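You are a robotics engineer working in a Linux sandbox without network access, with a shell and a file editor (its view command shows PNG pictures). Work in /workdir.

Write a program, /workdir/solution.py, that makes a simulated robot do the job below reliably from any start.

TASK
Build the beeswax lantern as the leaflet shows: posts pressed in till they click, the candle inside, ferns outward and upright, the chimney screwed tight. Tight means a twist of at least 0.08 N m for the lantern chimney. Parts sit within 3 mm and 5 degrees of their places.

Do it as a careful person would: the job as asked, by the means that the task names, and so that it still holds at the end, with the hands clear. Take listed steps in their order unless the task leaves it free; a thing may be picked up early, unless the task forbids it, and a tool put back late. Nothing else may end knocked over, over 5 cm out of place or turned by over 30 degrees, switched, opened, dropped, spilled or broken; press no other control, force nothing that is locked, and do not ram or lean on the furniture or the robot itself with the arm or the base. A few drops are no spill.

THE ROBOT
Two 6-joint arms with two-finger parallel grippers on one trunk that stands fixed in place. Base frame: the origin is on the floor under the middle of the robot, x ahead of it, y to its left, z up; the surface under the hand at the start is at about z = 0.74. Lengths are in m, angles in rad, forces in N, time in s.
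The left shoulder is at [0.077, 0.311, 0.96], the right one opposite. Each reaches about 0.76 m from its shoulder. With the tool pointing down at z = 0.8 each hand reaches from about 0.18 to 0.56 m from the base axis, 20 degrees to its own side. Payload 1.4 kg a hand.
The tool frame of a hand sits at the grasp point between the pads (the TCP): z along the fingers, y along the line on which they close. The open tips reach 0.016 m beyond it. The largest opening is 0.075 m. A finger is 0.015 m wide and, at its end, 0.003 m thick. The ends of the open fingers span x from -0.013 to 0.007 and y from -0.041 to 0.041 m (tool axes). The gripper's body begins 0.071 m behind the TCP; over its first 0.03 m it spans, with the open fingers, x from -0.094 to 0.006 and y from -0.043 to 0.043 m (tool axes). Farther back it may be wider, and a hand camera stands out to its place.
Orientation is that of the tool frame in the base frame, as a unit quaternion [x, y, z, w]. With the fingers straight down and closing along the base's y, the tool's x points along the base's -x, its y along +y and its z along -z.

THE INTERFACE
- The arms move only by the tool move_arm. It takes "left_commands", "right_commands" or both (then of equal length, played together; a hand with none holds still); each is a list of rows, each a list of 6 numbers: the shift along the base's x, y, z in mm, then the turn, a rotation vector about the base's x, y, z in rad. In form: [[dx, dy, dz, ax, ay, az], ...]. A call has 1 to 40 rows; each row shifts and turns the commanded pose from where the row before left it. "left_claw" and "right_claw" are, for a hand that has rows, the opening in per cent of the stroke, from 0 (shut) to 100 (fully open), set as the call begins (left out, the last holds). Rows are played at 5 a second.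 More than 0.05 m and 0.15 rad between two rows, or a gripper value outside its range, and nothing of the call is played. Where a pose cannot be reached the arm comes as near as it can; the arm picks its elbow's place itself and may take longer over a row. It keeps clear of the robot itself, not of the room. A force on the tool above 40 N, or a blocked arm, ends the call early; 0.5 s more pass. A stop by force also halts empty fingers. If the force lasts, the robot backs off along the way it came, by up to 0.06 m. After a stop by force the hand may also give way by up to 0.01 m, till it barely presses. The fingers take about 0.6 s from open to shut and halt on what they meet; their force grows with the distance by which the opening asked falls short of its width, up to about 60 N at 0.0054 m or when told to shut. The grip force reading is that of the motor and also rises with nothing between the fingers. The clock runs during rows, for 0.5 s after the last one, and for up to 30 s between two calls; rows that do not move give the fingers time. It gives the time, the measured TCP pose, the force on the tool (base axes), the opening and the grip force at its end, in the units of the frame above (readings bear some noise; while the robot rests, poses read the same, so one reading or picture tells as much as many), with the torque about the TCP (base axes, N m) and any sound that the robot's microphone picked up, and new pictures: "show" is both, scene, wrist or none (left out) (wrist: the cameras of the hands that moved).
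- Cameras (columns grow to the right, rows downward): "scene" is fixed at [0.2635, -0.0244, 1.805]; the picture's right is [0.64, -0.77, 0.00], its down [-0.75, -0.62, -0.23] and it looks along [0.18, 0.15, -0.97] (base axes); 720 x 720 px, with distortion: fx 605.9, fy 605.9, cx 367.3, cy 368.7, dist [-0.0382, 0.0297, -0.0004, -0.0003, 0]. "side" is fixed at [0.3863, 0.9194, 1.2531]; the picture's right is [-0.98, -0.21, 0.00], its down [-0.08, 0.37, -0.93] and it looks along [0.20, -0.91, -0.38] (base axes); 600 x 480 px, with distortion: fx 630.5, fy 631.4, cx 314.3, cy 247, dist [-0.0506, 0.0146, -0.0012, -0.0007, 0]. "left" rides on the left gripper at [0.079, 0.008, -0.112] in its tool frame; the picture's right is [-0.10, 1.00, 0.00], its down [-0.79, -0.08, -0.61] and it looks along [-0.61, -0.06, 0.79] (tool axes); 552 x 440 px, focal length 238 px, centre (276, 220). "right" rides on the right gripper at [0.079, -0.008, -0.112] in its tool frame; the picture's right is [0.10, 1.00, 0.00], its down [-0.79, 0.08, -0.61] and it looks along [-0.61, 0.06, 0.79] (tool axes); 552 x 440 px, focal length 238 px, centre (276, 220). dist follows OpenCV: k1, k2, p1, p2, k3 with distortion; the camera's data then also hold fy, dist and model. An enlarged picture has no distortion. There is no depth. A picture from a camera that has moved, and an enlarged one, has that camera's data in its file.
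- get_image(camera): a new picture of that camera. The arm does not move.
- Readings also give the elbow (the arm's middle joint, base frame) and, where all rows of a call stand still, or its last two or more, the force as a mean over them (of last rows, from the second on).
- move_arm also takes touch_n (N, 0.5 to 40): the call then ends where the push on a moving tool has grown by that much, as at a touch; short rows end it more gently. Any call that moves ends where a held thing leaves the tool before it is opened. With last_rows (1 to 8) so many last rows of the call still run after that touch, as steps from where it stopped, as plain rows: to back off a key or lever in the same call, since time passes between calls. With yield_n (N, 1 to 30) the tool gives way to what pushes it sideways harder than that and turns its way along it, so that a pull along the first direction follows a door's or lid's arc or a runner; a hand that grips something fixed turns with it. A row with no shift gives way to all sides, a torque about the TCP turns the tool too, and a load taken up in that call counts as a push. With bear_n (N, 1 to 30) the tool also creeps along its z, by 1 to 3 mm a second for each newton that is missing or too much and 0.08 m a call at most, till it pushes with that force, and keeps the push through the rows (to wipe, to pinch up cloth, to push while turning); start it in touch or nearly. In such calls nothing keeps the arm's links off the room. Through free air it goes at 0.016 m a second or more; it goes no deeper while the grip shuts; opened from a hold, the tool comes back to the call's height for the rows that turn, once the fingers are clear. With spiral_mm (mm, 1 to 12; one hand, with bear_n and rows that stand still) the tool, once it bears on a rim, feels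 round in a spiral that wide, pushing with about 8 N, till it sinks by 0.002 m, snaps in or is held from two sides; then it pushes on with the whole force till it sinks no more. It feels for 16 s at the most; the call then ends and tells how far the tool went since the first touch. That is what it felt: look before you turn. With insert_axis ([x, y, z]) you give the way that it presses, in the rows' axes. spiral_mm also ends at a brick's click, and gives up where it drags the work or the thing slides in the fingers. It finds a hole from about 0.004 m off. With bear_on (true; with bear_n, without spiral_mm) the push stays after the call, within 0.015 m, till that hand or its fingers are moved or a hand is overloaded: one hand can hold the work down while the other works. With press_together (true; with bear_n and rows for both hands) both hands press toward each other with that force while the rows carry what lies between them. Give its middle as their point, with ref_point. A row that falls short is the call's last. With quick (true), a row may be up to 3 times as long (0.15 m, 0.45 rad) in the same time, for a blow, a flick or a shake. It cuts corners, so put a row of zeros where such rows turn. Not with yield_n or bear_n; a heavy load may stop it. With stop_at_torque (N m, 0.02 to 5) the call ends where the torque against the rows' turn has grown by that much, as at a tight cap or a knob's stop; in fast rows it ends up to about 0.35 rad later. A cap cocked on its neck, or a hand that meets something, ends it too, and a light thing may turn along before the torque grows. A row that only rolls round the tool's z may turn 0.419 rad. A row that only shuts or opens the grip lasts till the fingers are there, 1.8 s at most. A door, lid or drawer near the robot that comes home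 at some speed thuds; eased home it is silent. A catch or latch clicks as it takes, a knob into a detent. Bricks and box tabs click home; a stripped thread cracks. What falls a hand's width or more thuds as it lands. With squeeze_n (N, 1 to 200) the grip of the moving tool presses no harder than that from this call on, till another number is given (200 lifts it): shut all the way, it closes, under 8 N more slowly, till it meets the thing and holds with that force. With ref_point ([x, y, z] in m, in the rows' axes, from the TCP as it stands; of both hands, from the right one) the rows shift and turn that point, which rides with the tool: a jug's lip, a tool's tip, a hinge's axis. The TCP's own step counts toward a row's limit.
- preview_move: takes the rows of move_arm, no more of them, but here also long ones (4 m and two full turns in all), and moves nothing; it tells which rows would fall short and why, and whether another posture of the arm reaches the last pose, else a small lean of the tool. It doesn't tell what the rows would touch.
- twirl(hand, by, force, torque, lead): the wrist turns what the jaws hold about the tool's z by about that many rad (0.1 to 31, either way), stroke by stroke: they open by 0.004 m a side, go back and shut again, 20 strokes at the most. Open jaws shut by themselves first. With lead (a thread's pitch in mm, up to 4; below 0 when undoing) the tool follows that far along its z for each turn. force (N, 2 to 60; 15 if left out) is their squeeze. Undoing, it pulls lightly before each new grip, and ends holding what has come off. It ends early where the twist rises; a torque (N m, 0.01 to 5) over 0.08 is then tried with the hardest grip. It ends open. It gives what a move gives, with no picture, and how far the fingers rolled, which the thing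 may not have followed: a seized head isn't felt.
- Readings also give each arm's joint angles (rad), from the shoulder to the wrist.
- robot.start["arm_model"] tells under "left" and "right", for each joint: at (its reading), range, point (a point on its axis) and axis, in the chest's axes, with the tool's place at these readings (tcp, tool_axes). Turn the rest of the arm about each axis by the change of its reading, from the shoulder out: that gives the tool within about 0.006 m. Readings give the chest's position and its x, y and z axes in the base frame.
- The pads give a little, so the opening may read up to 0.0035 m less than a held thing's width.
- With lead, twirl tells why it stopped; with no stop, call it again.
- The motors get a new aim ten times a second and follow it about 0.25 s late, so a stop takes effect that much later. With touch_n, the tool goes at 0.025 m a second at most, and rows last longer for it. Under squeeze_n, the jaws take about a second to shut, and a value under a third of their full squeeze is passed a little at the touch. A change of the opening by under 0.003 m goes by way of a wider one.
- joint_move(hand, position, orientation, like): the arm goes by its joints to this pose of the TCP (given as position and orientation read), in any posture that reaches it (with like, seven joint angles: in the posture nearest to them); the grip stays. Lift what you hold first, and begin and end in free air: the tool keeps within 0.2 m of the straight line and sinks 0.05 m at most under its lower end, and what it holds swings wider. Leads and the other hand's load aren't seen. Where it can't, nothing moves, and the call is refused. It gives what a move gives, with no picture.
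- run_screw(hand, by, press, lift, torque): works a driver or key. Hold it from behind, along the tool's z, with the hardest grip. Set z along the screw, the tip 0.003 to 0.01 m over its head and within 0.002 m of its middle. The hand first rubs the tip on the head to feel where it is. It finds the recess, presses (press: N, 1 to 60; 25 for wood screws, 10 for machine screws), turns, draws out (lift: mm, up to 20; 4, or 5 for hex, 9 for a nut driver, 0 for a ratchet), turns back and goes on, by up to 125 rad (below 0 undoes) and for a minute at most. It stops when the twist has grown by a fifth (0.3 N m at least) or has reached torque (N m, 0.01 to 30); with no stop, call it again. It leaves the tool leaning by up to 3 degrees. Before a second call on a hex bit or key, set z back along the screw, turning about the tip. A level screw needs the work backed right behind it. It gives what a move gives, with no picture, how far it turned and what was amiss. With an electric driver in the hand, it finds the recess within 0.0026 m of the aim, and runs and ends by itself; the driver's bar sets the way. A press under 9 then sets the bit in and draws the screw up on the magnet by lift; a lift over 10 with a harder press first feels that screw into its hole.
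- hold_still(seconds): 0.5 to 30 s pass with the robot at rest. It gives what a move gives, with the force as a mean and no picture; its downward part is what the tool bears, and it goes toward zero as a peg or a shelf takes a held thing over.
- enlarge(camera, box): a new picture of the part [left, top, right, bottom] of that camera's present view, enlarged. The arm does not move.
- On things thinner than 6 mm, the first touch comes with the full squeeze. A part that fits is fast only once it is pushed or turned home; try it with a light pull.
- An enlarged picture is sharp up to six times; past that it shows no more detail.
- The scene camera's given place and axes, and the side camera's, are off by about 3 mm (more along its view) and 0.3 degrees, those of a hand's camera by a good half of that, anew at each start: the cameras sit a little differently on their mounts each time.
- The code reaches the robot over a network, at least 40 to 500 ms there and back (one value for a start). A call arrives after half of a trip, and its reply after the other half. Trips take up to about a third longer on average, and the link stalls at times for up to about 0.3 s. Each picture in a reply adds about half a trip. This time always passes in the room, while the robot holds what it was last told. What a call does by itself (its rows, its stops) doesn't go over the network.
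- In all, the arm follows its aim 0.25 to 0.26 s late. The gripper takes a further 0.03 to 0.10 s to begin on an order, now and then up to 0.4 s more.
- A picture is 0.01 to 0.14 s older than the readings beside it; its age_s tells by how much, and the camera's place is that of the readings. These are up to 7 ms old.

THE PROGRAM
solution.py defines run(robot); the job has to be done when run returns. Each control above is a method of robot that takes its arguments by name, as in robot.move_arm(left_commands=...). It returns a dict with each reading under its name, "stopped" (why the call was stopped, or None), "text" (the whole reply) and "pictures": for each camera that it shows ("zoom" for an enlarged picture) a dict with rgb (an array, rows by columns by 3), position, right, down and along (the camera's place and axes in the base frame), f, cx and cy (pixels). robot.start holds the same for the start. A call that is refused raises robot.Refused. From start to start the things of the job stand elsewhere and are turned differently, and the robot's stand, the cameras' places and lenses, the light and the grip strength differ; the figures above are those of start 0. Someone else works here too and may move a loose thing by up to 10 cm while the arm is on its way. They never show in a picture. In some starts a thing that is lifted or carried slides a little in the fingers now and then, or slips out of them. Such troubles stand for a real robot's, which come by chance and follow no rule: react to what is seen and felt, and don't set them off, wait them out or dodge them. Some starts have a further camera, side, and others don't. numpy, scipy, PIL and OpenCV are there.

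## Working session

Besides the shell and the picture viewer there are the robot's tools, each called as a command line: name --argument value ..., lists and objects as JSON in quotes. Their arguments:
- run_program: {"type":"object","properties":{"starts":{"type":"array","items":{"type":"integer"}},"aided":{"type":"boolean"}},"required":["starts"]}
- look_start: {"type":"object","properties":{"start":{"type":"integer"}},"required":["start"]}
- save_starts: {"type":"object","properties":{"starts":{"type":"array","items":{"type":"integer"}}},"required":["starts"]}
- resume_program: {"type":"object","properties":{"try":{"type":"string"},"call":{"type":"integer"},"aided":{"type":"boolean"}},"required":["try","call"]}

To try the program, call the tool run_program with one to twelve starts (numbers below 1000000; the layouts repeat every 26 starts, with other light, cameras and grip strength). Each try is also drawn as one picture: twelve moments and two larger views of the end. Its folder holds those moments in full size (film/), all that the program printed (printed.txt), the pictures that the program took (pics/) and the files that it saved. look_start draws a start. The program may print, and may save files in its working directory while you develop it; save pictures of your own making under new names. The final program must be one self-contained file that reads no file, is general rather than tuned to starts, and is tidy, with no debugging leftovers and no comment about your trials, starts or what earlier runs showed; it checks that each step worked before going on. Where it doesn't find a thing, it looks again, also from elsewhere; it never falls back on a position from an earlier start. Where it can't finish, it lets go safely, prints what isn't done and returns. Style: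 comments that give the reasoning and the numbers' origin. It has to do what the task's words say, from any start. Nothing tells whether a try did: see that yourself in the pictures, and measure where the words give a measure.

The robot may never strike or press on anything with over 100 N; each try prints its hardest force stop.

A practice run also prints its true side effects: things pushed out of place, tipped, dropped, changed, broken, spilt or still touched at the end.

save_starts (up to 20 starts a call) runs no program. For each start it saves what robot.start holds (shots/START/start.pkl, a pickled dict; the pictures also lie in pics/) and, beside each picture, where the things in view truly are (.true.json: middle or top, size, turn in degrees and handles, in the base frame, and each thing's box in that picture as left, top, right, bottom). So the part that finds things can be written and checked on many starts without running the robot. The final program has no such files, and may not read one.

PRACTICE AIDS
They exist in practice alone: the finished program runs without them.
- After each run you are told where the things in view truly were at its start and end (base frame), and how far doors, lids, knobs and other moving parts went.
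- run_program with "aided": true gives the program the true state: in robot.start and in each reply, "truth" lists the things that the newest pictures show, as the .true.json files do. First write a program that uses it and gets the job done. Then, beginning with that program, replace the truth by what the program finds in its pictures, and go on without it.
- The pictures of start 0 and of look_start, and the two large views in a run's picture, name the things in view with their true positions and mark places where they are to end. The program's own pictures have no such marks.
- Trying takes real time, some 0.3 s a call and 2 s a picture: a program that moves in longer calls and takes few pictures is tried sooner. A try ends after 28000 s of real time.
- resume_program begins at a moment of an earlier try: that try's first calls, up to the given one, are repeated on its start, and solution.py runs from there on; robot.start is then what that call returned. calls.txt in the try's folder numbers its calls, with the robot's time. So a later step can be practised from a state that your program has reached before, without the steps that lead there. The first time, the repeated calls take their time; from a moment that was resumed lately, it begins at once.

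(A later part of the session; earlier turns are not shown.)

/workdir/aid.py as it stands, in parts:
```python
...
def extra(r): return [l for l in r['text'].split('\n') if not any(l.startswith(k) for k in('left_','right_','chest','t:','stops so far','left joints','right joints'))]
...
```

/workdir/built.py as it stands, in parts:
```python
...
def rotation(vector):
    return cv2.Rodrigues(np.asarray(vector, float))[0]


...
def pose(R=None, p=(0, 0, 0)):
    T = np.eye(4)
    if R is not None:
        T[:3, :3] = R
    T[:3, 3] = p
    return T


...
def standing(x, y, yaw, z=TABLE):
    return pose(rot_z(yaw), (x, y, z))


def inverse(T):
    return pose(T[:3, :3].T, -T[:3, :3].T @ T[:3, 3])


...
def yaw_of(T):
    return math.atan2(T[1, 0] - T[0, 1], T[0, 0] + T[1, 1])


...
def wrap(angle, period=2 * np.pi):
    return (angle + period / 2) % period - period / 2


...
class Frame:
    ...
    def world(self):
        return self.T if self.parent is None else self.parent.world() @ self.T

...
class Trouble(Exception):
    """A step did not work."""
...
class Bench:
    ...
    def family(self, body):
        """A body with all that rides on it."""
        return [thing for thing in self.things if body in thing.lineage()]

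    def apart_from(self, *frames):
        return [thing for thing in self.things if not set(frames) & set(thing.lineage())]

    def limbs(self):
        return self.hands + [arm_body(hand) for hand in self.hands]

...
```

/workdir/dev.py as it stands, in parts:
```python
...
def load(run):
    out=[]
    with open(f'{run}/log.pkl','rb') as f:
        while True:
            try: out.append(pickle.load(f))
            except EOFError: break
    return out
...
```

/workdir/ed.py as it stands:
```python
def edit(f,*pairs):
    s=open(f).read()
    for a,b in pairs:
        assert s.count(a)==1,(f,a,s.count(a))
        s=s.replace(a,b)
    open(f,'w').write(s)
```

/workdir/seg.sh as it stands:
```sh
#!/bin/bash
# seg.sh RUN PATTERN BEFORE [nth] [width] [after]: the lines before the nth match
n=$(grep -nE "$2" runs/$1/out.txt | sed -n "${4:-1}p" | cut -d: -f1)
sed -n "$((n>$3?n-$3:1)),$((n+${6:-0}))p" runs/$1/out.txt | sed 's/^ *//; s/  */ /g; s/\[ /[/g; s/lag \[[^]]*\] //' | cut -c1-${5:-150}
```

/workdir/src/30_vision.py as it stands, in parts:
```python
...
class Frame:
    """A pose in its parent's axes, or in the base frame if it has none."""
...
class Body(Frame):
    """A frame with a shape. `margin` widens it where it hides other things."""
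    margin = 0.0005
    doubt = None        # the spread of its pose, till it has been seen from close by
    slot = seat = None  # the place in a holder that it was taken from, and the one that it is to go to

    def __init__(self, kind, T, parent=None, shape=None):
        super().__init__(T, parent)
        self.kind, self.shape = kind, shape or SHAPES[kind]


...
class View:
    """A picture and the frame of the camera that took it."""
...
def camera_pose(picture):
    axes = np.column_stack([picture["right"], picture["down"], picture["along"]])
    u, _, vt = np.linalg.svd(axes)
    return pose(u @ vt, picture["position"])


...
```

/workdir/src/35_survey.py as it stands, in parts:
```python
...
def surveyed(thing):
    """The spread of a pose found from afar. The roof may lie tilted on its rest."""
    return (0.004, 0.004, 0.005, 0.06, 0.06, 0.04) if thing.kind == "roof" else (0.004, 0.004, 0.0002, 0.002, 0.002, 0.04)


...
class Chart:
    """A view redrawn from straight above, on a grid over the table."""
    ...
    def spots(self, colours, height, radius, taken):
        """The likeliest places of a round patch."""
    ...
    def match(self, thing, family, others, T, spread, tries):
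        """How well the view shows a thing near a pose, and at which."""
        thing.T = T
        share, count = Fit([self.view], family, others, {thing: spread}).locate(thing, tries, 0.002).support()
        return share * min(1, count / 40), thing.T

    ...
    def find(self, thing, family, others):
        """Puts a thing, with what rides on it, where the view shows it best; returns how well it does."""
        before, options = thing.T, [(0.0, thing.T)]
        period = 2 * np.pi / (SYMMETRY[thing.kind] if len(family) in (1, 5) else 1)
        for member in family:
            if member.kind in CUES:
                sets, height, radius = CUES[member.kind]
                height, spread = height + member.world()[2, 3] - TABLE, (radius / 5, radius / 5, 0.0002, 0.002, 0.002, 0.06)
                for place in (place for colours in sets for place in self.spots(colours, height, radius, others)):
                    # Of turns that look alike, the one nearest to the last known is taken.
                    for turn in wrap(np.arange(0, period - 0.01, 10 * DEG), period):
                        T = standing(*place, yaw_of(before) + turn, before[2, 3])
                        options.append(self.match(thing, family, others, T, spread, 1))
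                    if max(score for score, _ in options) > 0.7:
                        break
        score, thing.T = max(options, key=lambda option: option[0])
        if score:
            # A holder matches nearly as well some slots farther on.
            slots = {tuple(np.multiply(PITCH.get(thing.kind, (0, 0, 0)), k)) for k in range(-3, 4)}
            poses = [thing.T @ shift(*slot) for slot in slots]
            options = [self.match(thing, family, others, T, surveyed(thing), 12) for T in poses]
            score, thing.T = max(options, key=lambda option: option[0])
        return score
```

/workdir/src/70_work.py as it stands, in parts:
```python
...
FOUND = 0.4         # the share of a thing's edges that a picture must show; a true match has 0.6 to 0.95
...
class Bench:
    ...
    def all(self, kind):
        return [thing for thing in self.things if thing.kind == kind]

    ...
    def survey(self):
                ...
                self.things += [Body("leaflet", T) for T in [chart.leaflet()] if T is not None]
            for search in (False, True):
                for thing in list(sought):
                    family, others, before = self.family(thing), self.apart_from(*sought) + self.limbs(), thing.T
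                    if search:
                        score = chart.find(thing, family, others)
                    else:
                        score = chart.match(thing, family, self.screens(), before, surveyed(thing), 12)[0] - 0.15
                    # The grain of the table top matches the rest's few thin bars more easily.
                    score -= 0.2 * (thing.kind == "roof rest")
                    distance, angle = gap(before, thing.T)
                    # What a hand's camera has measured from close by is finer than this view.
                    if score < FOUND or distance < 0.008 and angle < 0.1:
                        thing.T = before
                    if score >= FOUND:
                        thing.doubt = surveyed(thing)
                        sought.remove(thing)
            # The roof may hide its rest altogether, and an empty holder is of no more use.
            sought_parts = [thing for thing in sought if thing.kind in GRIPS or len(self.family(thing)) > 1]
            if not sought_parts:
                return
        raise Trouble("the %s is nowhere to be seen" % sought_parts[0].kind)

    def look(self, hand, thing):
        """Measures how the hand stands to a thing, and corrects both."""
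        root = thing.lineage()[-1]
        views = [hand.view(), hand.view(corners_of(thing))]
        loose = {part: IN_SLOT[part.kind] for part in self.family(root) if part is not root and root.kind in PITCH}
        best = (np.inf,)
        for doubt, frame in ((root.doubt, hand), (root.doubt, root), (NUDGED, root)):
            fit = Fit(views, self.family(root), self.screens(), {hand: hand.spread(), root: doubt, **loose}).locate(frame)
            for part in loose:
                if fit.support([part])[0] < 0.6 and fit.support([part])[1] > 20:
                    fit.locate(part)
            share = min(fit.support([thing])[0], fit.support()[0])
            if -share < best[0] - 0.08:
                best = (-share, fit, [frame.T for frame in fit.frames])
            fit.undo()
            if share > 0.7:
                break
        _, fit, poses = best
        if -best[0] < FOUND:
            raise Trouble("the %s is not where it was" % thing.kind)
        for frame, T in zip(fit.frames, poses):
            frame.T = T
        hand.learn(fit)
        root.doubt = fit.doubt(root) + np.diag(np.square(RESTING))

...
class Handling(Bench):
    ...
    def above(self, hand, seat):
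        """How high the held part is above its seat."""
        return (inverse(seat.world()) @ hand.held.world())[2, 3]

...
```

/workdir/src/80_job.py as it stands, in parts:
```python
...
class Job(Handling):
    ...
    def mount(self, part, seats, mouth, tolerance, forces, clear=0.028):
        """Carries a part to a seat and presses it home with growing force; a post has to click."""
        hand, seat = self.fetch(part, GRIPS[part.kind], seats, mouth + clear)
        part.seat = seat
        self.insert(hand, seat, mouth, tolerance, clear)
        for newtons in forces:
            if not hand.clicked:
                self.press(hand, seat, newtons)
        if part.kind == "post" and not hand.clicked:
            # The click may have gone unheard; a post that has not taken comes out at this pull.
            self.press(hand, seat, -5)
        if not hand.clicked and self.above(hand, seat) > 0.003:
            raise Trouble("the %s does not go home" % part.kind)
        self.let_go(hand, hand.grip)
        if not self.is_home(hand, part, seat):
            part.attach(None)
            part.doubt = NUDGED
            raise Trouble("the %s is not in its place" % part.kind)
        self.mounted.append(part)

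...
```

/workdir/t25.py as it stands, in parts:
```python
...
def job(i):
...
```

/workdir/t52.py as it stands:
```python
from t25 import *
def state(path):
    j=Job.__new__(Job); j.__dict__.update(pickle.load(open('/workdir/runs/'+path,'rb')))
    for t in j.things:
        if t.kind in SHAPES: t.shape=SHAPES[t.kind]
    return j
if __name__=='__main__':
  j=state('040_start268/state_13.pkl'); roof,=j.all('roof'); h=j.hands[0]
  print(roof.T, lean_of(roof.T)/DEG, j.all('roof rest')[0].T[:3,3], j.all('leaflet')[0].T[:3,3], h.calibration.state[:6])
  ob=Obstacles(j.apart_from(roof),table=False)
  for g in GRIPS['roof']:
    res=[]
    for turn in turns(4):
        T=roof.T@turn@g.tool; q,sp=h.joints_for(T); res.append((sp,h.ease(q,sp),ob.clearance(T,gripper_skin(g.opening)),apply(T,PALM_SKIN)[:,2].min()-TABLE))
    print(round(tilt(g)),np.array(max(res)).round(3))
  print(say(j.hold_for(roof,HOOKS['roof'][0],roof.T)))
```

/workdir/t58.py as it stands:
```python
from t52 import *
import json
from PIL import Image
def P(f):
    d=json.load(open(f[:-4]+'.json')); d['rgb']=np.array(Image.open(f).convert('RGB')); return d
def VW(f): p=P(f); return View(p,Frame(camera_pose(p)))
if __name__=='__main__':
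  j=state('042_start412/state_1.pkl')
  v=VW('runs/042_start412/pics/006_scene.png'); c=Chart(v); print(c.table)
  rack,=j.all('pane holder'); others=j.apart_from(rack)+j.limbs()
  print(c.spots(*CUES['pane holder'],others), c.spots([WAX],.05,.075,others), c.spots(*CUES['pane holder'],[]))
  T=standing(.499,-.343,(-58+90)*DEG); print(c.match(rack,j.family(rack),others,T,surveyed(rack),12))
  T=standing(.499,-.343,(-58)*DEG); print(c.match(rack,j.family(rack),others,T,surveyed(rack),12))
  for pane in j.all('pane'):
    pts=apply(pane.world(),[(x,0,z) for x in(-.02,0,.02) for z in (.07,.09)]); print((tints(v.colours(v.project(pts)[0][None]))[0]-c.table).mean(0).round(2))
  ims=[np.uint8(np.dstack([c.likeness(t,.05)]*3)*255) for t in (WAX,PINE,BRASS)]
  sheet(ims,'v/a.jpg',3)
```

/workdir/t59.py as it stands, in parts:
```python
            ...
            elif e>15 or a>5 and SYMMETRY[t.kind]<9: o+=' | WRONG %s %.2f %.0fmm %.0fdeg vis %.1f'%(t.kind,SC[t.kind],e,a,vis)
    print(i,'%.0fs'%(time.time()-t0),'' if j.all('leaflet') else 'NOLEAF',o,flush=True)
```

```bash
cd /workdir && sleep 60; cat v/o1.txt v/o2.txt | grep -c s; sed -n '/    def support/,$p' src/30_vision.py; cat > t61.py <<'E'
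from t25 import *
kind=sys.argv[1]
for i in map(int,sys.argv[2:]):
    j=job(i); p=j.robot.start['pictures']['scene']; c=Chart(View(p,Frame(camera_pose(p)))); t,=j.all(kind); T0=t.T; fam=j.family(t)
    others=j.apart_from(t,*j.all('roof rest'))+j.limbs(); print(i,'true',T0[:2,3],round(yaw_of(T0)/DEG),c.match(t,fam,others,T0,surveyed(t),12)[0])
    sets,h,r=CUES[kind]; period=2*np.pi/SYMMETRY[kind]
    for cs in sets:
        for place in c.spots(cs,h,r,others):
            o=[c.match(t,fam,others,standing(*place,a,T0[2,3]),(r/5,r/5,.0002,.002,.002,.06),1) for a in np.arange(0,period-.01,10*DEG)-np.pi/2]
            s,T=max(o,key=lambda x:x[0]); print('  ',len(cs),place,'%.2f'%s,(inverse(T0)@T)[:2,3].round(3),round(wrap(yaw_of(T)-yaw_of(T0),period)/DEG))
E
python3 t61.py "post holder" 51 56 59 43
```

```text
76
    def support(self, bodies=None, level=False):
        """The share of the expected edge points (or of those on level edges) that were found, and their number."""
        hits = total = 0.0
        for edges in self.sets:
            if edges.body in (bodies or self.bodies):
                weights = edges.weights * (1 - level * abs(edges.tangents[:, 2]))
                hits += (weights * edges.strength * edges.close()).sum()
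                total += weights.sum()
        return hits / max(total, 1e-9), total

    def seek(self, frame, bodies, tries, grain):
        """Likely poses of a frame that is too far off for `refine`, best first.

        Poses are drawn from the frame's spread. Each one's edges are slid across
        the first view, reduced to `grain` m a pixel, to where they match best.
        """
        view, start, spread = self.views[0], frame.T, self.spreads[self.frames.index(frame)]
        sets = self.visible([view], bodies)
        if not sets:
            return [start]
        for edges in sets:
            edges.place()
        scale = min(1.0, math.ceil(np.median(np.concatenate([e.depth for e in sets])) / view.f / grain * 20) / 20)
        root, prior = np.linalg.cholesky(spread), np.linalg.inv(spread)
        sway = np.concatenate([norm(e.slopes([frame]) @ root, axis=1) for e in sets])
        reach = int(np.clip(2.5 * np.percentile(sway, 80) * scale, 3, BORDER // 2))
        windows = np.lib.stride_tricks.sliding_window_view(view.edge_maps(scale), (2 * reach + 1,) * 2, axis=(1, 2))
        weights = np.concatenate([e.weights for e in sets]).astype(np.float32)
        home = np.vstack([e.pixels for e in sets]).mean(0)
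        chance = np.random.default_rng(0)
        chosen = chance.permutation(len(weights))[:400]
        found = []
        for attempt in range(tries):
            drawn = root @ chance.normal(size=6) * (attempt > 0)
            frame.T = start @ nudge(drawn)
            for edges in sets:
                edges.place()
            pixels, normals = np.vstack([e.pixels for e in sets]), np.vstack([e.normals for e in sets])
            recentre = home - pixels.mean(0)
            corner = np.floor((pixels[chosen] + recentre) * scale).astype(int) + BORDER - reach
            corner = np.clip(corner, 0, np.array(windows.shape[2:0:-1]) - 1)
            score = np.tensordot(weights[chosen], windows[direction_bins(normals[chosen]), corner[:, 1], corner[:, 0]], 1)
            row, column = np.unravel_index(score.argmax(), score.shape)
            slide = recentre + (np.array([column, row]) - reach) / scale
            # The pose that the spread makes likeliest among those that slide the edges so.
            J = np.vstack([e.slopes([frame]) for e in sets]) * scale * 0.3
            change = np.linalg.solve(J.T @ J + prior, J.T @ (normals @ slide) * scale * 0.3 - prior @ drawn)
            found.append((score.max(), (pixels.mean(0) + slide) * scale, frame.T @ nudge(change)))
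        frame.T = start
        found.sort(key=lambda item: -item[0])
        best = []
        for item in found:
            if len(best) < 3 and item[0] >= 0.8 * found[0][0] and all(norm(item[1] - b[1]) > 2.5 for b in best):
                best.append(item)
        return [item[2] for item in best]

    def locate(self, frame, tries=30, grain=0.001):
        """Seeks a frame, refines from its present pose and from each likely one, and keeps the best outcome."""
        before = [f.T for f in self.frames]
        moving = [b for b in self.bodies if (frame in b.lineage()) != (frame in self.views[0].frame.lineage())]
        outcomes = []
        for guess in [frame.T] * (tries > 1) + self.seek(frame, moving, tries, grain):
            for f, T in zip(self.frames, before):
                f.T = T
            frame.T = guess
            share, count = self.refine().support(moving)
            outcomes.append((share * count, self.sets, self.information, [f.T for f in self.frames]))
        _, self.sets, self.information, poses = max(outcomes, key=lambda outcome: outcome[0])
        for f, T in zip(self.frames, poses):
            f.T = T
        for edges in self.sets:
            edges.place()
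        return self


51 true [0.422 0.231] -96 0.761123892442504
   2 [0.42  0.228] 0.48 [-0.003 -0.003] 6
   2 [0.476 0.28 ] 0.25 [-0.059  0.056] -84
   2 [0.396 0.3  ] 0.31 [-0.051  0.001] 0
   2 [0.568 0.252] 0.23 [0.001 0.125] -75
   1 [0.436 0.244] 0.46 [-0.003 -0.002] 5
   1 [ 0.212 -0.2  ] 0.48 [ 0.457 -0.216] 4
   1 [ 0.196 -0.292] 0.33 [ 0.547 -0.179] -83
   1 [0.44  0.328] 0.30 [-0.051  0.001] 0
56 true [0.411 0.344] -95 0.6750538935435697
   2 [0.404 0.312] 0.48 [ 0.006 -0.   ] -4
   2 [0.4   0.388] 0.42 [0.004 0.   ] 6
   2 [ 0.468 -0.432] 0.04 [0.722 0.13 ] -35
   2 [0.468 0.352] 0.40 [-0.018  0.018] 16
   1 [0.412 0.34 ] 0.42 [0.007 0.004] 4
   1 [0.388 0.412] 0.45 [-0.057 -0.066] -85
   1 [ 0.356 -0.52 ] 0.20 [ 0.875 -0.039] 37
   1 [0.38  0.272] 0.47 [ 0.068 -0.069] 85
59 true [0.367 0.213] -105 0.4084890928136588
   2 [0.356 0.188] 0.40 [-0.005 -0.028] 48
   2 [0.524 0.22 ] 0.21 [-0.05   0.173] -45
   2 [0.396 0.252] 0.31 [-0.034 -0.001] 4
   2 [0.324 0.12 ] 0.35 [ 0.064 -0.027] 54
   1 [0.356 0.2  ] 0.39 [-0.002 -0.024] 48
   1 [ 0.516 -0.496] 0.20 [0.626 0.348] -82
   1 [0.564 0.236] 0.23 [-0.079  0.207] -55
   1 [0.352 0.276] 0.44 [-0.057 -0.07 ] 88
43 true [0.366 0.227] -73 0.6890256754671744
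   2 [0.38 0.2 ] 0.44 [ 0.001 -0.008] -7
   2 [0.34  0.264] 0.42 [-0.007 -0.001] 3
   2 [ 0.48 -0.42] 0.09 [ 0.633 -0.112] 16
   2 [ 0.48 -0.54] 0.05 [ 0.809 -0.117] 73
   1 [0.348 0.24 ] 0.44 [-0.035 -0.003] 21
   1 [0.308 0.304] 0.42 [-0.047 -0.017] 15
   1 [0.38  0.172] 0.50 [ 0.    -0.003] 2
```

```bash
cd /workdir && python3 - <<'E'
import ed
ed.edit('src/35_survey.py',
('''                    for turn in wrap(np.arange(0, period - 0.01, 10 * DEG), period):
                        T = standing(*place, yaw_of(before) + turn, before[2, 3])
                        options.append(self.match(thing, family, others, T, spread, 1))
''','''                    rough = [self.match(thing, family, others, standing(*place, yaw_of(before) + turn, before[2, 3]), spread, 1)
                             for turn in wrap(np.arange(0, period - 0.01, 10 * DEG), period)]
                    # Some degrees off, a true match scores no better than the table's grain.
                    options += [self.match(thing, family, others, T, spread, 12)
                                for score, T in sorted(rough, key=lambda option: -option[0])[:3] if score > 0.25]
'''))
E
cat > par.sh <<'E'
#!/bin/bash
# par.sh script args... : two halves in parallel
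export OMP_NUM_THREADS=1 OPENBLAS_NUM_THREADS=1
s=$1; shift; n=$(( ($#+1)/2 ))
python3 $s "${@:1:$n}" > v/o1.txt 2>&1 &
python3 $s "${@:$((n+1))}" > v/o2.txt 2>&1
wait; cat v/o1.txt v/o2.txt
E
chmod +x par.sh; pkill -f t59.py; sed -i "s/    print(i,'%.0fs'%(time.time()-t0),/    print(i,'%.0fs'%(time.time()-t0),' '.join('%.2f'%v for v in SC.values()),/" t59.py; ./par.sh t59.py 31 43 51 56 59 39 7 19 63 2 10 41
```

```text
31 25s 0.96 0.83 0.81 0.80 0.60 0.65 0.57   | miss roof rest 0.57 vis 0.4
43 30s 0.89 0.85 0.69 0.81 0.59 0.69 0.85  
51 9s 0.92 0.74 0.83 0.83 0.76 0.76 0.92  
56 25s 0.97 0.89 0.88 0.94 0.63 0.67 0.86  
59 27s 0.92 0.84 0.73 0.80 0.68 0.59 0.86  
39 10s 0.80 0.91 0.82 0.86 0.60 0.76 0.75  
7 17s 0.96 0.87 0.70 0.79 0.58 0.71 0.36   | miss roof rest 0.36 vis 1.0
19 11s 0.86 0.82 1.00 0.81 0.59 0.88 0.94  
63 25s 0.95 0.97 0.86 0.90 0.91 0.70 0.96  
2 23s 0.92 0.83 0.98 0.83 0.69 0.61 0.31   | miss roof rest 0.31 vis 1.0
10 25s 0.96 0.77 0.71 0.81 0.48 0.49 0.33   | miss roof rest 0.33 vis 1.0
41 23s 0.90 0.75 0.80 0.83 0.58 0.64 0.94  
```

```bash
cd /workdir && (./par.sh t59.py $(seq 0 79) > v/o3.txt 2>&1 &); ./seg.sh 042_start403 "TROUBLE the pane does not" 34 1 200 60 | grep -v "> travel\|= True"
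```

```text
steer False 1 [-0.4 -1.3 4.4 -14.8 6.5 -1. ]
steer True 2 [-0.7 0.8 1.2 -17.9 -7. 3.1]
> sight(right,.,0.11) #589
fit 151 locate base 0.00/0 candle 0.00/0 post 0.75/358 pane 0.89/117 | 
fit 152 locate base 0.92/56 candle 1.00/60 post 0.86/310 pane 0.72/51 | hand [-0.0, -0.1, -0.0, 0.7, 0.8, -0.5] base [0.0, -0.3, -0.0, -0.5, 0.7, 1.4]
fit 153 locate pane 0.92/136 | pane [0.5, -0.2, 0.1, -3.0, -1.4, -0.8]
fit 154 locate pane 0.84/289 | pane [-0.4, -0.3, -0.0, -3.0, 1.3, -0.3]
fit 155 refine base 0.89/56 candle 1.00/60 post 0.80/667 pane 0.85/459 | pane [0.1, -0.3, 0.1, -3.1, 0.9, -0.4] base [-0.1, -0.2, 0.0, -0.4, 0.1, 0.6] hand [0.2, -0.4, -0.0, 1.2, -0.1, 0.7]
off [-0.5 -0.2 116.6 -20.7 -6.4 0.8]
steer True 5 [0.1 0.1 -0.7 -10.5 -0.1 2.8]
steer False 1 [-0.1 -0.3 4.5 -8.5 4.8 1.7]
steer True 1 [-0.1 0.4 -0.8 -8.3 0.8 -1.8]
steer False 1 [0.2 -0.2 4.8 -7.9 2.5 -1.3]
steer True 2 [-1.2 0.5 0.7 -14.9 -10.7 0. ]
> sight(right,.,0.11) #603
fit 156 locate base 0.00/0 candle 0.00/0 post 0.75/358 pane 0.89/117 | base [-0.1, -0.2, 0.0, 0.1, 0.1, -0.3]
fit 157 locate base 0.95/55 candle 0.98/58 post 0.90/305 pane 0.84/44 | base [0.1, 0.6, -0.0, -0.2, 0.2, -1.2]
fit 158 locate pane 0.92/135 | pane [-1.0, -0.2, -0.4, -2.6, 8.0, 0.1]
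fit 159 locate pane 0.83/289 | pane [0.7, -0.2, 0.2, -2.5, -6.5, -0.8]
fit 160 refine base 0.95/55 candle 0.98/59 post 0.80/664 pane 0.85/452 | pane [-0.4, -0.3, -0.2, -2.5, 0.6, -0.7] base [0.1, 0.2, -0.0, 0.5, -0.2, -0.9] hand [-0.2, 0.3, -0.0, -1.0, 0.6, -0.7]
off [1.4 0.8 115.9 -13.9 -10.4 2. ]
steer True 3 [-0.1 0. 0.6 -10.7 -6.9 2.1]
steer False 1 [-1.1 0.6 -2.7 6.4 13.4 2.6]
> sink(right,.) #611
#612 r [352. -92.7 950.3] F [-0.6 0.9 -0.9] w 0.0038 55.5 
#613 r [352.7 -93. 940. ] F [-0.2 -0.1 1.4] w 0.0038 55.0 
#614 r [352.1 -92. 924.1] F [1. 0.2 0.5] w 0.0038 55.0 
#615 r [352.1 -92.4 902.4] F [0.5 0.5 0. ] w 0.0038 54.7 
#616 r [352.1 -92.6 879.8] F [1.2 0.6 1.8] w 0.0038 54.7 
#617 r [353. -92.4 857.6] F [0.1 0.4 1.2] w 0.0038 55.1 
> press(right,.,3) #617
#618 r [352.5 -93.2 856.8] F [1.3 1.7 -0.3] w 0.0038 54.6 
off [-0.4 -0.1 3.1 0.6 4.4 -0.2]
!! TROUBLE the pane does not go home
!! TROUBLE the pane does not go home
> withdraw(left) #618
> withdraw(right) #618
#619 r [351.3 -93.3 1004.6] F [0.1 1.5 -1.7] w 0.0038 55.1 
> survey() #619
#620 l [251.7 460.9 1018.5] F [-0.2 -1.1 -0.2] w 0.0748 0.1 
#622 r [250.6 -460.2 1020.1] F [0.5 0.8 -1.6] w 0.0038 55.2 
MATCH base 0.77 [303 -73 740] -112
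MATCH roof 0.84 [662 264 753] -126
MATCH chimney 0.52 [370 211 740] -90
MATCH pane holder 0.68 [467 -188 739] -75
MATCH post holder 0.85 [518 255 740] -84
FIND chimney 0.49 [369 211 740] -90
FIND roof rest 0.36 [196 -192 740] -180
> put_down(right) #624
> insert(right,.,0.02,(0.0008,0.0006,0.0015,0.02,0.02,0.015),0.028) #624
#625 r [488.2 -180.4 879.8] F [-4.3 -2.1 0.2] w 0.0038 55.7 
> vantage(left,[489 -181 766],.,.,.,0.75) #626
#627 l claw 0.075 [307. -2.6 942.1] F [0. 0.2 1.3] w 0.0748 0.2 
> sight(right,.,0.02) #628
fit 161 locate pane holder 0.70/103 pane 0.82/106 | hand [-0.2, 0.2, -0.3, -0.1, -1.1, 0.1] pane holder [3.4, 1.5, -0.0, -0.3, -0.1, 2.1]
fit 162 locate pane holder 0.80/45 pane 0.86/126 | hand [-0.4, 0.3, -0.1, -4.5, -1.8, 3.5] pane holder [-2.6, -2.2, -0.0, -1.5, 0.4, -2.7]
fit 163 locate pane 0.97/129 | pane [-0.5, -0.3, 1.0, -1.6, -11.2, -0.4]
fit 164 locate pane 0.90/284 | pane [1.6, -0.1, 0.2, -3.1, 13.7, -1.0]
fit 165 refine pane holder 0.53/147 pane 0.89/519 | pane [-0.1, -0.2, 1.0, -3.2, 5.9, -0.3] pane holder [1.8, -0.5, -0.0, -1.4, 0.1, 2.4] hand [-0.2, 1.0, -0.8, 1.8, -0.3, 1.4] hand [-1.1, 0.4, 0.5, -
off [-1.2 -0.9 48.5 -1.7 7.8 1.2]
#633 r [487.4 -181.8 861.8] F [0.5 0. 0.7] w 0.0038 54.6 
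steer True 1 [-1.2 0.4 -0.3 -2.9 3.4 -5.3]
> sight(right,.,0.02) #634
fit 166 locate pane holder 0.72/87 pane 0.80/104 | hand [0.3, 0.1, -0.3, 0.2, 0.5, 0.4] pane holder [0.5, 0.9, 0.1, -0.3, 0.1, -3.0]
fit 167 locate pane holder 0.70/84 pane 0.84/142 | hand [-0.4, 0.3, -0.1, -1.0, -2.1, 1.1] pane holder [-0.4, -0.3, -0.0, -0.7, 1.2, 3.4]
fit 168 locate pane 0.96/137 | pane [-0.2, -0.3, -0.5, -2.3, -10.5, 0.1]
fit 169 locate pane 0.89/312 | pane [0.7, -0.2, -0.2, -3.1, 10.2, -0.9]
fit 170 refine pane holder 0.70/173 pane 0.87/558 | pane [0.2, -0.3, -1.0, -3.3, -0.4, -0.2] pane holder [0.2, 0.6, 0.1, -0.5, 1.1, -0.7] hand [0.3, 0.1, -0.3, -0.3, 1.4, 0.0] hand [-0.5, 0.3, -0.1, -
off [-0.5 -0.1 24.2 -1.5 -0.5 -5.6]
steer True 1 [0.5 0.2 -0.7 -3.6 -5. -3.5]
steer True 1 [-0.2 0.1 1. 0.1 -3. -4.3]
> sink(right,.) #640
#641 r [489.4 -181.6 842.2] F [-1.5 -1.4 0.4] w 0.0038 54.9 
#642 r [489.2 -181.6 833.9] F [-1.5 0.1 -0.1] w 0.0038 55.2 
> let_go(right,grip(tilt 20)) #642
#643 r [489.2 -181.6 833.9] F [-1.8 -1.7 -0.2] w 0.0038 55.2 
#644 r claw 0.013 [489.2 -181.6 833.9] F [-0.1 -0.1 -0.1] w 0.0137 0.1 
#645 r [488.4 -181.4 873.1] F [0.2 -0.4 -1.6] w 0.0137 0.1 
> mount_pane() #645
> find_stray(pane) #645
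> mount(pane,.,0.11,(0.0006,0.0004,0.0012,0.025,0.014,0.006),(3)) #645
> fetch(pane,.,.,0.138) #645
> take(right,pane,grip(tilt 20)) #645
> reach_for(right,pane,grip(tilt 20)) #645
#646 l [252.1 460.1 1019.9] F [-0.1 -1.1 -1.7] w 0.0748 0.0 
#648 r claw 0.020 [492.7 -191.6 912.4] F [5.9 0.9 0.9] w 0.0198 0.0 
```

```bash
cd /workdir && for r in 034 036 040 042; do for d in runs/${r}_*; do grep -n "slipped\|thud" $d/out.txt | head -2 | sed "s#^#$d #; s/  */ /g" | cut -c1-200; done; done; grep -n "PANE_" src/25_parts.py | head -5; grep -n "def pane_holder_shape" -A12 src/25_parts.py; grep -n "def post_holder_shape" -A10 src/25_parts.py; sed -n '/^def gripper_shape/,$p' src/25_parts.py
```

```text
runs/034_start212 59: !! TROUBLE the base slipped out of the fingers
runs/034_start212 60: !! TROUBLE the base slipped out of the fingers
runs/034_start227 50: !! TROUBLE the base slipped out of the fingers
runs/034_start227 51: !! TROUBLE the base slipped out of the fingers
runs/040_start276 771: !! TROUBLE the pane slipped out of the fingers
runs/040_start276 772: !! TROUBLE the pane slipped out of the fingers
runs/040_start384 101: !! TROUBLE the base slipped out of the fingers
runs/040_start384 102: !! TROUBLE the base slipped out of the fingers
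11:PANE_HALF, PANE_THICK, PANE_HEIGHT = 0.047, 0.0045, 0.108
47:    shape.box(span(0, PANE_HALF), span(0, PANE_THICK / 2), (0, PANE_HEIGHT), 0.005)
48:    return shape.bound(span(0, PANE_HALF), span(0, PANE_THICK / 2), (0, PANE_HEIGHT))
90:def pane_holder_shape():
91-    shape = Shape()
92-    shape.box(span(0, 0.04), span(0, 0.08), (0, 0.026), 0.006, foot=0.5)
93-    return shape.bound(span(0, 0.04), span(0, 0.08), (0, 0.026))
94-
95-
96-def rest_shape():
97-    shape = Shape()
98-    for x in (-0.035, 0.035):
99-        shape.box(span(x, 0.006), span(0, 0.05), (0, 0.012), 0.006, foot=0)
100-    shape.box(span(0, 0.029), span(0, 0.006), (0, 0.012), 0.006, foot=0)
101-    return shape.bound(span(0, 0.041), span(0, 0.05), (0, 0.012))
102-
84:def post_holder_shape():
85-    shape = Shape()
86-    shape.box(span(0, 0.095), span(0, 0.026), (0, 0.02), 0.006, foot=0.5)
87-    return shape.bound(span(0, 0.095), span(0, 0.026), (0, 0.02))
88-
89-
90-def pane_holder_shape():
91-    shape = Shape()
92-    shape.box(span(0, 0.04), span(0, 0.08), (0, 0.026), 0.006, foot=0.5)
93-    return shape.bound(span(0, 0.04), span(0, 0.08), (0, 0.026))
94-
def gripper_shape(opening):
    shape = Shape().include(PALM, np.eye(4))
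    shape.solids += [s.moved(shift(y=side * opening / 2)) for side in FINGERS for s in FINGERS[side]]
    shape.bound((-0.094, 0.008), span(0, opening / 2 + 0.025), (-0.071, -0.03))
    return shape.bound((-0.045, 0.008), span(0, opening / 2 + 0.012), (-0.03, FINGER_TIP))


def gripper_skin(opening):
    finger = FINGER_SKIN + (0, opening / 2, 0)
    return np.vstack([PALM_SKIN, finger, finger * (1, -1, 1)])
```

```bash
cd /workdir && sed -n 752,775p runs/040_start276/out.txt | sed 's/  */ /g' | cut -c1-220; grep -n "" runs/040_start276/calls.txt | sed -n 528,545p | cut -c1-260; python3 - <<'E'
# slides in the fingers per run: first in-hand fit changes
import glob,re
for f in sorted(glob.glob('/workdir/runs/04[02]_*/out.txt')+glob.glob('/workdir/runs/03[46]_*/out.txt')):
    o=[]
    for l in open(f):
        m=re.match(r'\s*fit \d+ locate (post|pane|roof|chimney|candle) [0-9./]+ \| \1 \[(.*?)\]',l)
        if m:
            v=list(map(float,m[2].split(',')))
            if max(map(abs,v[:3]))>4 or max(map(abs,v[3:5]))>60: o.append('%s%s'%(m[1][:2],[round(x) for x in (v[0],v[2],v[4])]))
    if o: print(f[14:-8],' '.join(o)[:200])
E
```

```text
 > fetch(pane,.,.,0.138) #544
 > take(right,pane,grip(tilt 20)) #544
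 > reach_for(right,pane,grip(tilt 20)) #544
 > travel(right,[ 526 -385 914]) #544
 #545 r claw 0.020 [ 525.4 -384.8 915.5] lag [ 6 -13 5 -3 12 5] F [-5.8 3. -1.3] w 0.0196 0.0 
 > look(right,pane) #546
 fit 172 locate pane holder 0.79/168 pane 0.85/214 | hand [0.2, 0.3, -0.0, 0.8, 0.8, -0.4] pane holder [-0.3, 0.5, 0.0, -1.9, 0.6, 0.7] pane [-1.0, -0.7, 0.0, -0.1, -0.5, -13.5]
 #549 r [ 526.4 -373.7 874.1] lag [-3 -7 -4 6 7 -3] F [-0.4 -0.4 0.8] w 0.0196 0.1 
 > look(right,pane) #549
 fit 173 locate pane holder 0.75/167 pane 0.78/212 | hand [0.1, 0.0, -0.4, 0.6, 0.3, -0.2] pane holder [-0.5, -0.0, -0.2, -1.4, 0.2, 1.4] pane [-0.0, -0.1, -0.0, 1.1, -1.0, 0.6]
 #552 r [ 527.4 -372.4 838.3] lag [ -2 -13 -4 4 5 3] F [ 0.3 -0.5 0.6] w 0.0196 0.0 
 > pinch(right,pane,grip(tilt 20)) #552
 #553 r claw 0.000 [ 528. -372.5 837.8] lag [ -2 -13 -2 -1 5 3] F [ 2.1 -0.7 0.9] w 0.0037 53.0 
 #554 r [ 528.2 -372.4 866.7] lag [ -2 15 11 -12 -4 3] F [ 3.7 -1. -1.2] w 0.0037 53.3 
 = (right,.)
 > insert(right,.,0.11,(0.0006,0.0004,0.0012,0.025,0.014,0.006),0.028) #554
 > travel(right,[330 9 997]) #554
 > withdraw(right) #554
 #555 r [ 527.3 -371.6 895.4] lag [ 0 6 18 -11 -3 4] F [ 2.1 -0.6 -0.9] w 0.0037 53.0 
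 !! TROUBLE the pane slipped out of the fingers
 !! TROUBLE the pane slipped out of the fingers
 !! TROUBLE the pane slipped out of the fingers
 !! TROUBLE the pane slipped out of the fingers
 > withdraw(left) #557
528:528 1083.8 s enlarge
529:529 1087.1 s move_arm
530:530 1087.6 s get_image
531:531 1088.3 s enlarge
532:532 1090.6 s move_arm
533:533 1092.6 s move_arm
534:534 1093.9 s move_arm
535:535 1095.2 s move_arm
536:536 1097.5 s move_arm
537:537 1101.6 s move_arm
538:538 1104.0 s move_arm
539:539 1105.3 s move_arm
540:540 1107.0 s move_arm
541:541 1108.9 s move_arm
542:542 1111.3 s move_arm
543:543 1111.7 s get_image
544:544 1112.2 s enlarge
545:545 1119.6 s move_arm
034_start208 pa[-2, 6, -18] pa[2, -6, 18]
034_start209 pa[1, -7, 16] pa[-2, 8, -21] pa[1, -5, 14] pa[-1, 4, -16] pa[-1, -4, -21] pa[1, 4, 21]
034_start212 pa[-2, 4, -8]
034_start214 ca[-3, 5, 36] ca[4, -5, -30] pa[-1, 4, 27] ro[-4, -1, -2] ch[2, 1, -60]
034_start218 pa[-1, 5, -25] pa[1, -5, 28] pa[-1, 5, -26] pa[-1, -4, -10] pa[2, 4, 10]
034_start221 pa[-1, -8, 14] pa[0, -6, 28] ch[-5, -9, 35] ch[5, 9, -32]
034_start228 pa[-1, -6, -22] pa[3, 6, 24] pa[2, -8, -59] pa[-2, 6, 53] pa[1, -6, 25] pa[-2, 7, -26] pa[2, -7, 27] pa[-2, 7, -28] pa[-2, -5, 6] ro[-1, -6, -2] ro[0, -8, 51] ro[-9, 0, 15] ro[-1, -8, 53] ro[-13, 7, 2
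034_start230 pa[-2, 5, -11] pa[1, -5, 11] pa[-1, 5, -12]
034_start233 po[4, 0, -27] pa[-3, 0, 66] pa[-5, -14, 67] pa[-1, -5, -4] pa[0, -6, -9] ro[-4, -1, -1]
036_start236 pa[-1, 5, -11] pa[1, -4, 11] pa[-1, 4, -14]
036_start237 ro[1, -5, -9] ch[-4, -10, 17] ch[4, 10, -19]
036_start239 pa[1, -4, 9] ch[-7, -7, 46] ch[7, 7, -45]
036_start242 po[1, -4, -15] po[-4, -3, 68]
036_start246 pa[-1, -6, 9] ro[-5, -1, -36] ch[1, 1, -73]
036_start248 pa[-1, -5, 1] ro[-5, 3, 4]
036_start249 pa[1, -7, 20] pa[-2, 8, -20] pa[2, -6, 12] pa[-1, 6, -21] ch[-3, -7, -36] ch[3, 7, 34]
036_start251 pa[0, 4, -23] pa[-6, 12, -13] pa[6, -12, 13] pa[-3, 12, -40] pa[3, -13, 39] pa[-3, 13, -42] pa[3, -13, 41] pa[-4, 14, -34] pa[4, -14, 37] ch[-3, -7, -30] ch[3, 7, 32]
036_start253 pa[1, -11, 17] pa[-2, 7, -21] pa[2, -5, 13] pa[-2, 5, -13] pa[4, -7, -44] pa[1, -5, -27] pa[-2, -4, -24] pa[2, 5, 24]
040_start266 pa[-1, -5, 17] pa[-2, 6, -14] pa[2, -8, 28] pa[-2, 6, -27]
040_start267 po[2, -4, -30] pa[1, 4, -13] pa[0, -4, 20] pa[0, -4, 34] pa[0, 5, -34] ro[0, -3, -63] ch[0, -14, -10]
040_start273 pa[-4, -7, 59] pa[3, 8, -56] pa[-1, 5, -13] pa[6, -5, -71] pa[2, -5, -47] pa[-2, 5, 44] ro[-4, 0, -2]
040_start276 pa[-2, -5, 5]
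040_start278 ro[2, -5, -8]
040_start279 pa[0, -4, 18] pa[-2, 5, -20] pa[-1, -4, 35] pa[1, 4, -34] pa[0, -5, -16] pa[2, 4, 18] ro[-1, -6, -4]
040_start281 ro[-4, 0, 4]
040_start283 pa[0, -7, 3]
040_start321 pa[4, -3, -46] pa[2, -7, -32] pa[-4, -2, 39] pa[-3, -8, 30]
040_start384 po[-2, 4, 18] po[2, -4, -13] po[-4, -3, 60] pa[2, 4, 15] pa[-2, -6, -22] pa[2, -7, -7] pa[1, -5, 27] pa[0, 5, -30]
042_start395 pa[-10, 0, 119] pa[-12, 2, 136] pa[-12, 2, 129] pa[-11, 2, 122]
042_start398 pa[-3, -9, 53]
042_start403 pa[-12, 3, 132] pa[-8, 3, 96] pa[-5, 2, 56] ch[-5, -9, 33] ch[4, 9, -31]
042_start406 pa[2, -10, -22] pa[-3, -6, -8] pa[0, -6, 7] pa[4, -2, -41] ro[-4, -3, 58]
042_start415 ca[-4, 5, 45] ca[4, -5, -34]
042_start424 pa[0, -4, -5] pa[-1, -5, 22] ro[-1, -10, 36] ch[0, -4, 16]
```

```bash
cd /workdir && cat > t62.py <<'E'
from t52 import *
L=load('runs/040_start276')
for e in L[553:558]:
    c=e[2].get('right_commands'); r=e[3]
    print(e[0],e[1],len(c) if c else '',{k:v for k,v in e[2].items() if 'comm' not in k},r['t'],r['right_position'],r['right_gripper_width'],extra(r))
e=[e for e in L[553:558] if 'thud' in e[3]['text']][0]
prev=L[e[0]-1][3]; T=pose(Rotation.from_quat(prev['right_orientation']).as_matrix(),prev['right_position'])
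for k,row in enumerate(e[2]['right_commands']):
    T=pose(rotation(np.array(row[3:]))@T[:3,:3],T[:3,3]+np.array(row[:3])/1000); print(k+1,(T[:3,3]*1000).round(),end=' | ')
j=state('040_start276/state_11.pkl')
for t in j.things: print(t.kind,t.world()[:3,3].round(3),end='; ')
E
python3 t62.py; cat v/o1.txt v/o2.txt | wc -l
```

```text
553 move_arm 6 {'squeeze_n': 200, 'right_claw': 0.0} 1132.0 [0.5261, -0.373, 0.8409] 0.0037 []
554 move_arm 10 {} 1135.1 [0.5257, -0.3743, 0.8697] 0.0037 []
555 move_arm 9 {} 1137.8 [0.5254, -0.3727, 0.8985] 0.0037 []
556 move_arm 30 {} 1142.6 [0.4474, -0.0908, 1.0158] 0.0001 ['heard: thud', 'stopped in row 18 (right hand): the held thing left the tool; the commanded pose is now the measured one']
557 joint_move  {'hand': 'right', 'position': [0.4472640298187806, -0.09064583046961446, 1.0156379930049457], 'orientation': [-0.20126558494854926, 0.9675197420596233, 0.028967080659769332, 0.15019527715027722], 'like': [0.499, 0.609, 0.0, 0.873, 1.354, 1.602, 0.084]} 1143.7 [0.4469, -0.0903, 1.0158] 0.0001 []
1 [ 526. -373.  893.] | 2 [ 533. -374.  904.] | 3 [ 540. -376.  916.] | 4 [ 547. -377.  931.] | 5 [ 547. -352.  956.] | 6 [ 540. -327.  958.] | 7 [ 535. -302.  964.] | 8 [ 528. -278.  969.] | 9 [ 520. -253.  975.] | 10 [ 511. -229.  981.] | 11 [ 502. -204.  987.] | 12 [ 491. -180.  992.] | 13 [ 480. -157.  998.] | 14 [ 468. -134. 1004.] | 15 [ 456. -111. 1009.] | 16 [ 442.  -88. 1015.] | 17 [ 430.  -69. 1020.] | 18 [ 418.  -50. 1025.] | 19 [ 403.  -30. 1031.] | 20 [ 388.  -10. 1037.] | 21 [ 372.    9. 1043.] | 22 [ 356.   27. 1050.] | 23 [ 340.   44. 1057.] | 24 [ 336.   43. 1046.] | 25 [ 333.   39. 1034.] | 26 [ 328.   33. 1022.] | 27 [ 324.   28. 1010.] | 28 [ 320.   23. 1000.] | 29 [ 320.   23. 1000.] | 30 [ 320.   23. 1000.] | trunk [0.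 0. 0.]; base [ 0.325 -0.042  0.74 ]; roof [0.687 0.213 0.747]; candle [ 0.324 -0.042  0.76 ]; chimney [0.656 0.084 0.74 ]; pane holder [ 0.525 -0.4    0.74 ]; post holder [0.496 0.173 0.74 ]; roof rest [0.604 0.203 0.74 ]; post [ 0.372 -0.099  0.754]; post [ 0.268 -0.09   0.754]; post [0.381 0.005 0.754]; post [0.278 0.014 0.754]; pane [ 0.273 -0.037  0.766]; pane [ 0.377 -0.046  0.767]; pane [ 0.32  -0.094  0.766]; pane [ 0.584 -0.413  0.746]; leaflet [ 0.748 -0.232  0.74 ]; 2
```

```bash
cd /workdir && python3 - <<'E'
import ed
ed.edit('src/80_job.py',
('''        if not hand.clicked and self.above(hand, seat) > 0.003:
''','''        # A pane that is nearly down its long grooves slides the rest of the way by itself.
        if not hand.clicked and self.above(hand, seat) > max(0.003, mouth / 15):
'''))
ed.edit('src/30_vision.py',
('''    slot = seat = None ''','''    missed = 0          # how many looks from close by in a row have not found it
    slot = seat = None '''))
ed.edit('src/70_work.py',
('''                    # The grain of the table top matches the rest's few thin bars more easily.
                    score -= 0.2 * (thing.kind == "roof rest")
''','''                    # The grain of the table top matches the rest's few thin bars more easily, and
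                    # what was not there twice may have been a false match: these need a better one.
                    score -= 0.18 * (thing.kind == "roof rest" or thing.missed in (2, 3))
'''),
('''        if -best[0] < FOUND:
            raise Trouble("the %s is not where it was" % thing.kind)
''','''        root.missed = root.missed + 1 if -best[0] < FOUND else 0
        if root.missed:
            raise Trouble("the %s is not where it was" % thing.kind)
'''))
E
sleep 540; cat v/o1.txt v/o2.txt | wc -l
```

```text
70
```

```bash
cd /workdir && python3 - <<'E'
import ed
ed.edit('src/70_work.py',
('''thing.missed in (2, 3))''','''thing.missed > 1)'''),
('''        raise Trouble("the %s is nowhere to be seen" % sought_parts[0].kind)
''','''        sought_parts[0].missed = 0
        raise Trouble("the %s is nowhere to be seen" % sought_parts[0].kind)
'''))
E
sleep 100; cat v/o1.txt v/o2.txt | wc -l; cat v/o1.txt v/o2.txt | sed 's/| miss roof rest [0-9.]* vis [0-9.]*//' | grep "|\|NOL"; cat v/o1.txt v/o2.txt | grep "miss roof rest" | awk '{printf "%s(%d) ",$1,$1%26}'; cat > t63.py <<'E'
from t58 import *
j=state('042_start412/state_1.pkl'); rack,=j.all('pane holder'); rack.T=standing(0,0,-np.pi/2)
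for f in ('006_scene','007_side'):
    c=Chart(VW('runs/042_start412/pics/%s.png'%f)); print(c.find(rack,j.family(rack),j.apart_from(rack)+j.limbs()),rack.T[:2,3],yaw_of(rack.T)/DEG)
E
python3 t63.py
```

```text
80
0 27s 0.80 0.84 0.80 0.94 0.71 0.69 0.81   | WRONG pane holder 0.94 82mm 0deg vis 0.4
3 27s 0.81 0.85 0.79 0.87 0.64 0.65 0.37   | WRONG roof 0.85 17mm 0deg vis 0.2 
9 12s 0.91 0.85 0.71 0.76 0.00 0.75 0.79   | miss chimney 0.00 vis 0.1
27 12s 0.93 0.84 0.87 0.79 0.67 0.88 0.85   | WRONG candle 0.87 15mm 5deg vis 1.0 | WRONG post holder 0.88 45mm 0deg vis 0.7
32 11s 0.81 0.89 0.00 0.77 0.60 0.80 0.84   | miss candle 0.00 vis 0.0
37 9s 0.96 0.71 0.77 0.81 0.00 0.71 0.79   | miss chimney 0.00 vis 0.1
47 23s 0.85 0.76 0.80 0.88 0.00 0.64 0.69   | miss chimney 0.00 vis 0.0 | WRONG roof rest 0.69 28mm 1deg vis 1.0
57 10s 0.81 0.88 0.80 0.83 0.72 0.75 0.89   | WRONG base 0.81 17mm 1deg vis 0.9 | WRONG roof 0.88 16mm 0deg vis 1.0 | WRONG candle 0.80 18mm 2deg vis 1.0 | WRONG pane holder 0.83 18mm 0deg vis 1.0
61 10s 0.78 0.98 0.83 0.91 0.57 0.76 0.00   | WRONG pane holder 0.91 42mm 0deg vis 0.6 | WRONG chimney 0.57 747mm 2deg vis 0.4 
2(2) 3(3) 5(5) 7(7) 10(10) 28(2) 31(5) 36(10) 54(2) 61(9) 62(10) 0.8137250880340675 [ 0.5001 -0.3429] -58.219693574450744
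0.7350788608781146 [ 0.4987 -0.3394] -58.45645763300573
```

```bash
cd /workdir && cat src/00_head.py; sed -n 1,30p src/10_geometry.py; sed -n 1,20p src/25_parts.py; grep -n '#\|"""' src/20_shapes.py src/25_parts.py src/30_vision.py | grep -v -- "-----" | cut -d: -f3- | cut -c1-170 | sed -n 1,200p | tail -62; ./build.sh built.py; python3 -m pyflakes built.py 2>&1 | head; awk 'length>140' built.py | wc -l
```

```text
"""Builds the beeswax lantern."""
import contextlib
import itertools
import math

import cv2
import numpy as np
from numpy.linalg import norm
from scipy.linalg import block_diag
from scipy.spatial import ConvexHull
from scipy.spatial.transform import Rotation


# ---------------------------------------------------------------------------
# Poses and the arms' kinematics
# ---------------------------------------------------------------------------
TABLE = 0.74
SIDE = {"left": 1.0, "right": -1.0}
OTHER = {"left": "right", "right": "left"}
DEG = np.pi / 180
UPRIGHT = np.array([0.0, 0.0, 1.0])
POINT_DOWN = np.diag([-1.0, 1.0, -1.0])     # the tool's axes with the fingers down

# Link lengths and joint ranges as robot.start["arm_model"] gives them.
UPPER_ARM = 0.264
FOREARM = np.hypot(0.245, 0.06)
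FOREARM_BEND = np.arctan2(0.06, 0.245)
WRIST_DROP = 0.074
WRIST_TO_TCP = np.array([0.044, 0.0, 0.1663])
JOINT_LOW = np.array([-2.583, -1.536, 0.035, -1.536, 0.035, -2.059])
JOINT_HIGH = np.array([3.019, 2.059, 3.054, 1.536, 3.107, 2.059])


def rot_x(a):
    c, s = math.cos(a), math.sin(a)
    return np.array([[1, 0, 0], [0, c, -s], [0, s, c]])


def rot_y(a):
    c, s = math.cos(a), math.sin(a)
    return np.array([[c, 0, s], [0, 1, 0], [-s, 0, c]])


# The parts' sizes in m, measured in enlarged pictures. Each part's origin is
# the middle of its underside, with z up.
CORNERS = [(1, 1), (-1, 1), (-1, -1), (1, -1)]
BASE_HALF, BASE_HEIGHT = 0.07, 0.026
SOCKET_AT = 0.052                   # sockets, pins and the roof's holes, from the middle
SOCKET_MOUTH, WELL_MOUTH, WELL_DEPTH = 0.0075, 0.0235, 0.006
POST_HALF, GROOVE_HALF, GROOVE_DEPTH = 0.0088, 0.0029, 0.005
TENON_HALF, TENON = 0.0058, 0.012
POST_TOP, PIN_TOP, PIN_RADIUS = 0.122, 0.132, 0.003
POST_MIDDLE = (TENON + POST_TOP) / 2
PANE_HALF, PANE_THICK, PANE_HEIGHT = 0.047, 0.0045, 0.108
ROOF_HALF, ROOF_THICK, RING_TOP = 0.066, 0.010, 0.013
RING_INNER, RING_OUTER = 0.0205, 0.027
CANDLE_RADIUS, CANDLE_HEIGHT = 0.022, 0.05
CHIMNEY_RADIUS, CHIMNEY_HEIGHT = 0.026, 0.044


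def span(middle, half):
    return middle - half, middle + half

# Shapes: convex solids that hide things, and the edges that a picture shows
    """A convex body, as its corners and the planes round it."""
        """Whether the way from the eye to each point leads through the solid."""
    """Edges as points with their direction, round flanks, solids, and bounds to keep clear of."""
        """Points spread over the surfaces of the bounds."""
        """A block with its edges; `foot` weighs those that a shadow may blur."""
        """An upright cylinder's two outlines, which depend on the viewpoint."""
        """Points, directions and weights of the edges, seen from `eye` (own axes)."""
# The parts' sizes in m, measured in enlarged pictures. Each part's origin is
# the middle of its underside, with z up.
SOCKET_AT = 0.052                   # sockets, pins and the roof's holes, from the middle
    """A board that leans back by 36 degrees from its lower edge; its bounds have 0.01 m to spare."""
    """The robot's slab, the arms' pedestals and the pole, as the scene camera shows them."""
    # The table may end 0.55 m to either side, with a wall close behind its edge.
# A finger is a plate that widens toward the tool's -x and thickens outward
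# from its tip to the gripper's body: z, its two edges in x, and its thickness,
# as an enlarged picture of the hand shows them.
EMPTY = 0.0015      # shut fingers read less than this; on a pane or a post's pin they read 0.004
    """The gripper's body, the wrist behind it and the camera on its rod."""
# Measuring: shapes are fitted to the edges in pictures
    """A pose in its parent's axes, or in the base frame if it has none."""
        """From now on it rides with `parent`."""
    """A frame with a shape. `margin` widens it where it hides other things."""
    doubt = None        # the spread of its pose, till it has been seen from close by
    missed = 0          # how many looks from close by in a row have not found it
    slot = seat = None  # the place in a holder that it was taken from, and the one that it is to go to
BORDER = 121     # px round a picture's edge maps, so that a search may slide past them
    """A picture and the frame of the camera that took it."""
        """Pixels and depths of points in the base frame."""
        """Where the rays through these pixels meet the height z."""
        """For eight directions, how clear a colour step across each one the reduced picture has."""
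        """The colours at a two-dimensional array of places (pixel middles lie at .5)."""
    """An enlarged picture that holds the pixels and is at least `least` px wide."""
    """Which points (base frame) no body hides from the eye."""
        # A body's own edges lie on its surface, so it is taken a little smaller.
    """The edge points of one body that one view should show."""
        # An edge that runs nearly along the line of sight has no direction in the picture.
        """Finds for each point the clearest colour step within `reach` (m) across it."""
        # A step counts relative to the brightness round it, so that dark parts keep their edges.
        """How each point moves across its edge as each free frame is nudged."""
    """Moves frames till the bodies' edges lie on those in the views.
    """
        """Gauss-Newton steps, with the edges sought within an ever shorter reach (m)."""
                    # Cauchy weights drop the points that caught a foreign edge.
                    # Errors along one edge go together, so a point counts as if 1 px off.
        """The share of the expected edge points (or of those on level edges) that were found, and their number."""
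        """Likely poses of a frame that is too far off for `refine`, best first.
        """
            # The pose that the spread makes likeliest among those that slide the edges so.
        """Seeks a frame, refines from its present pose and from each likely one, and keeps the best outcome."""
  2391  14530 118720 built.py
python3.13: No module named pyflakes
0
```

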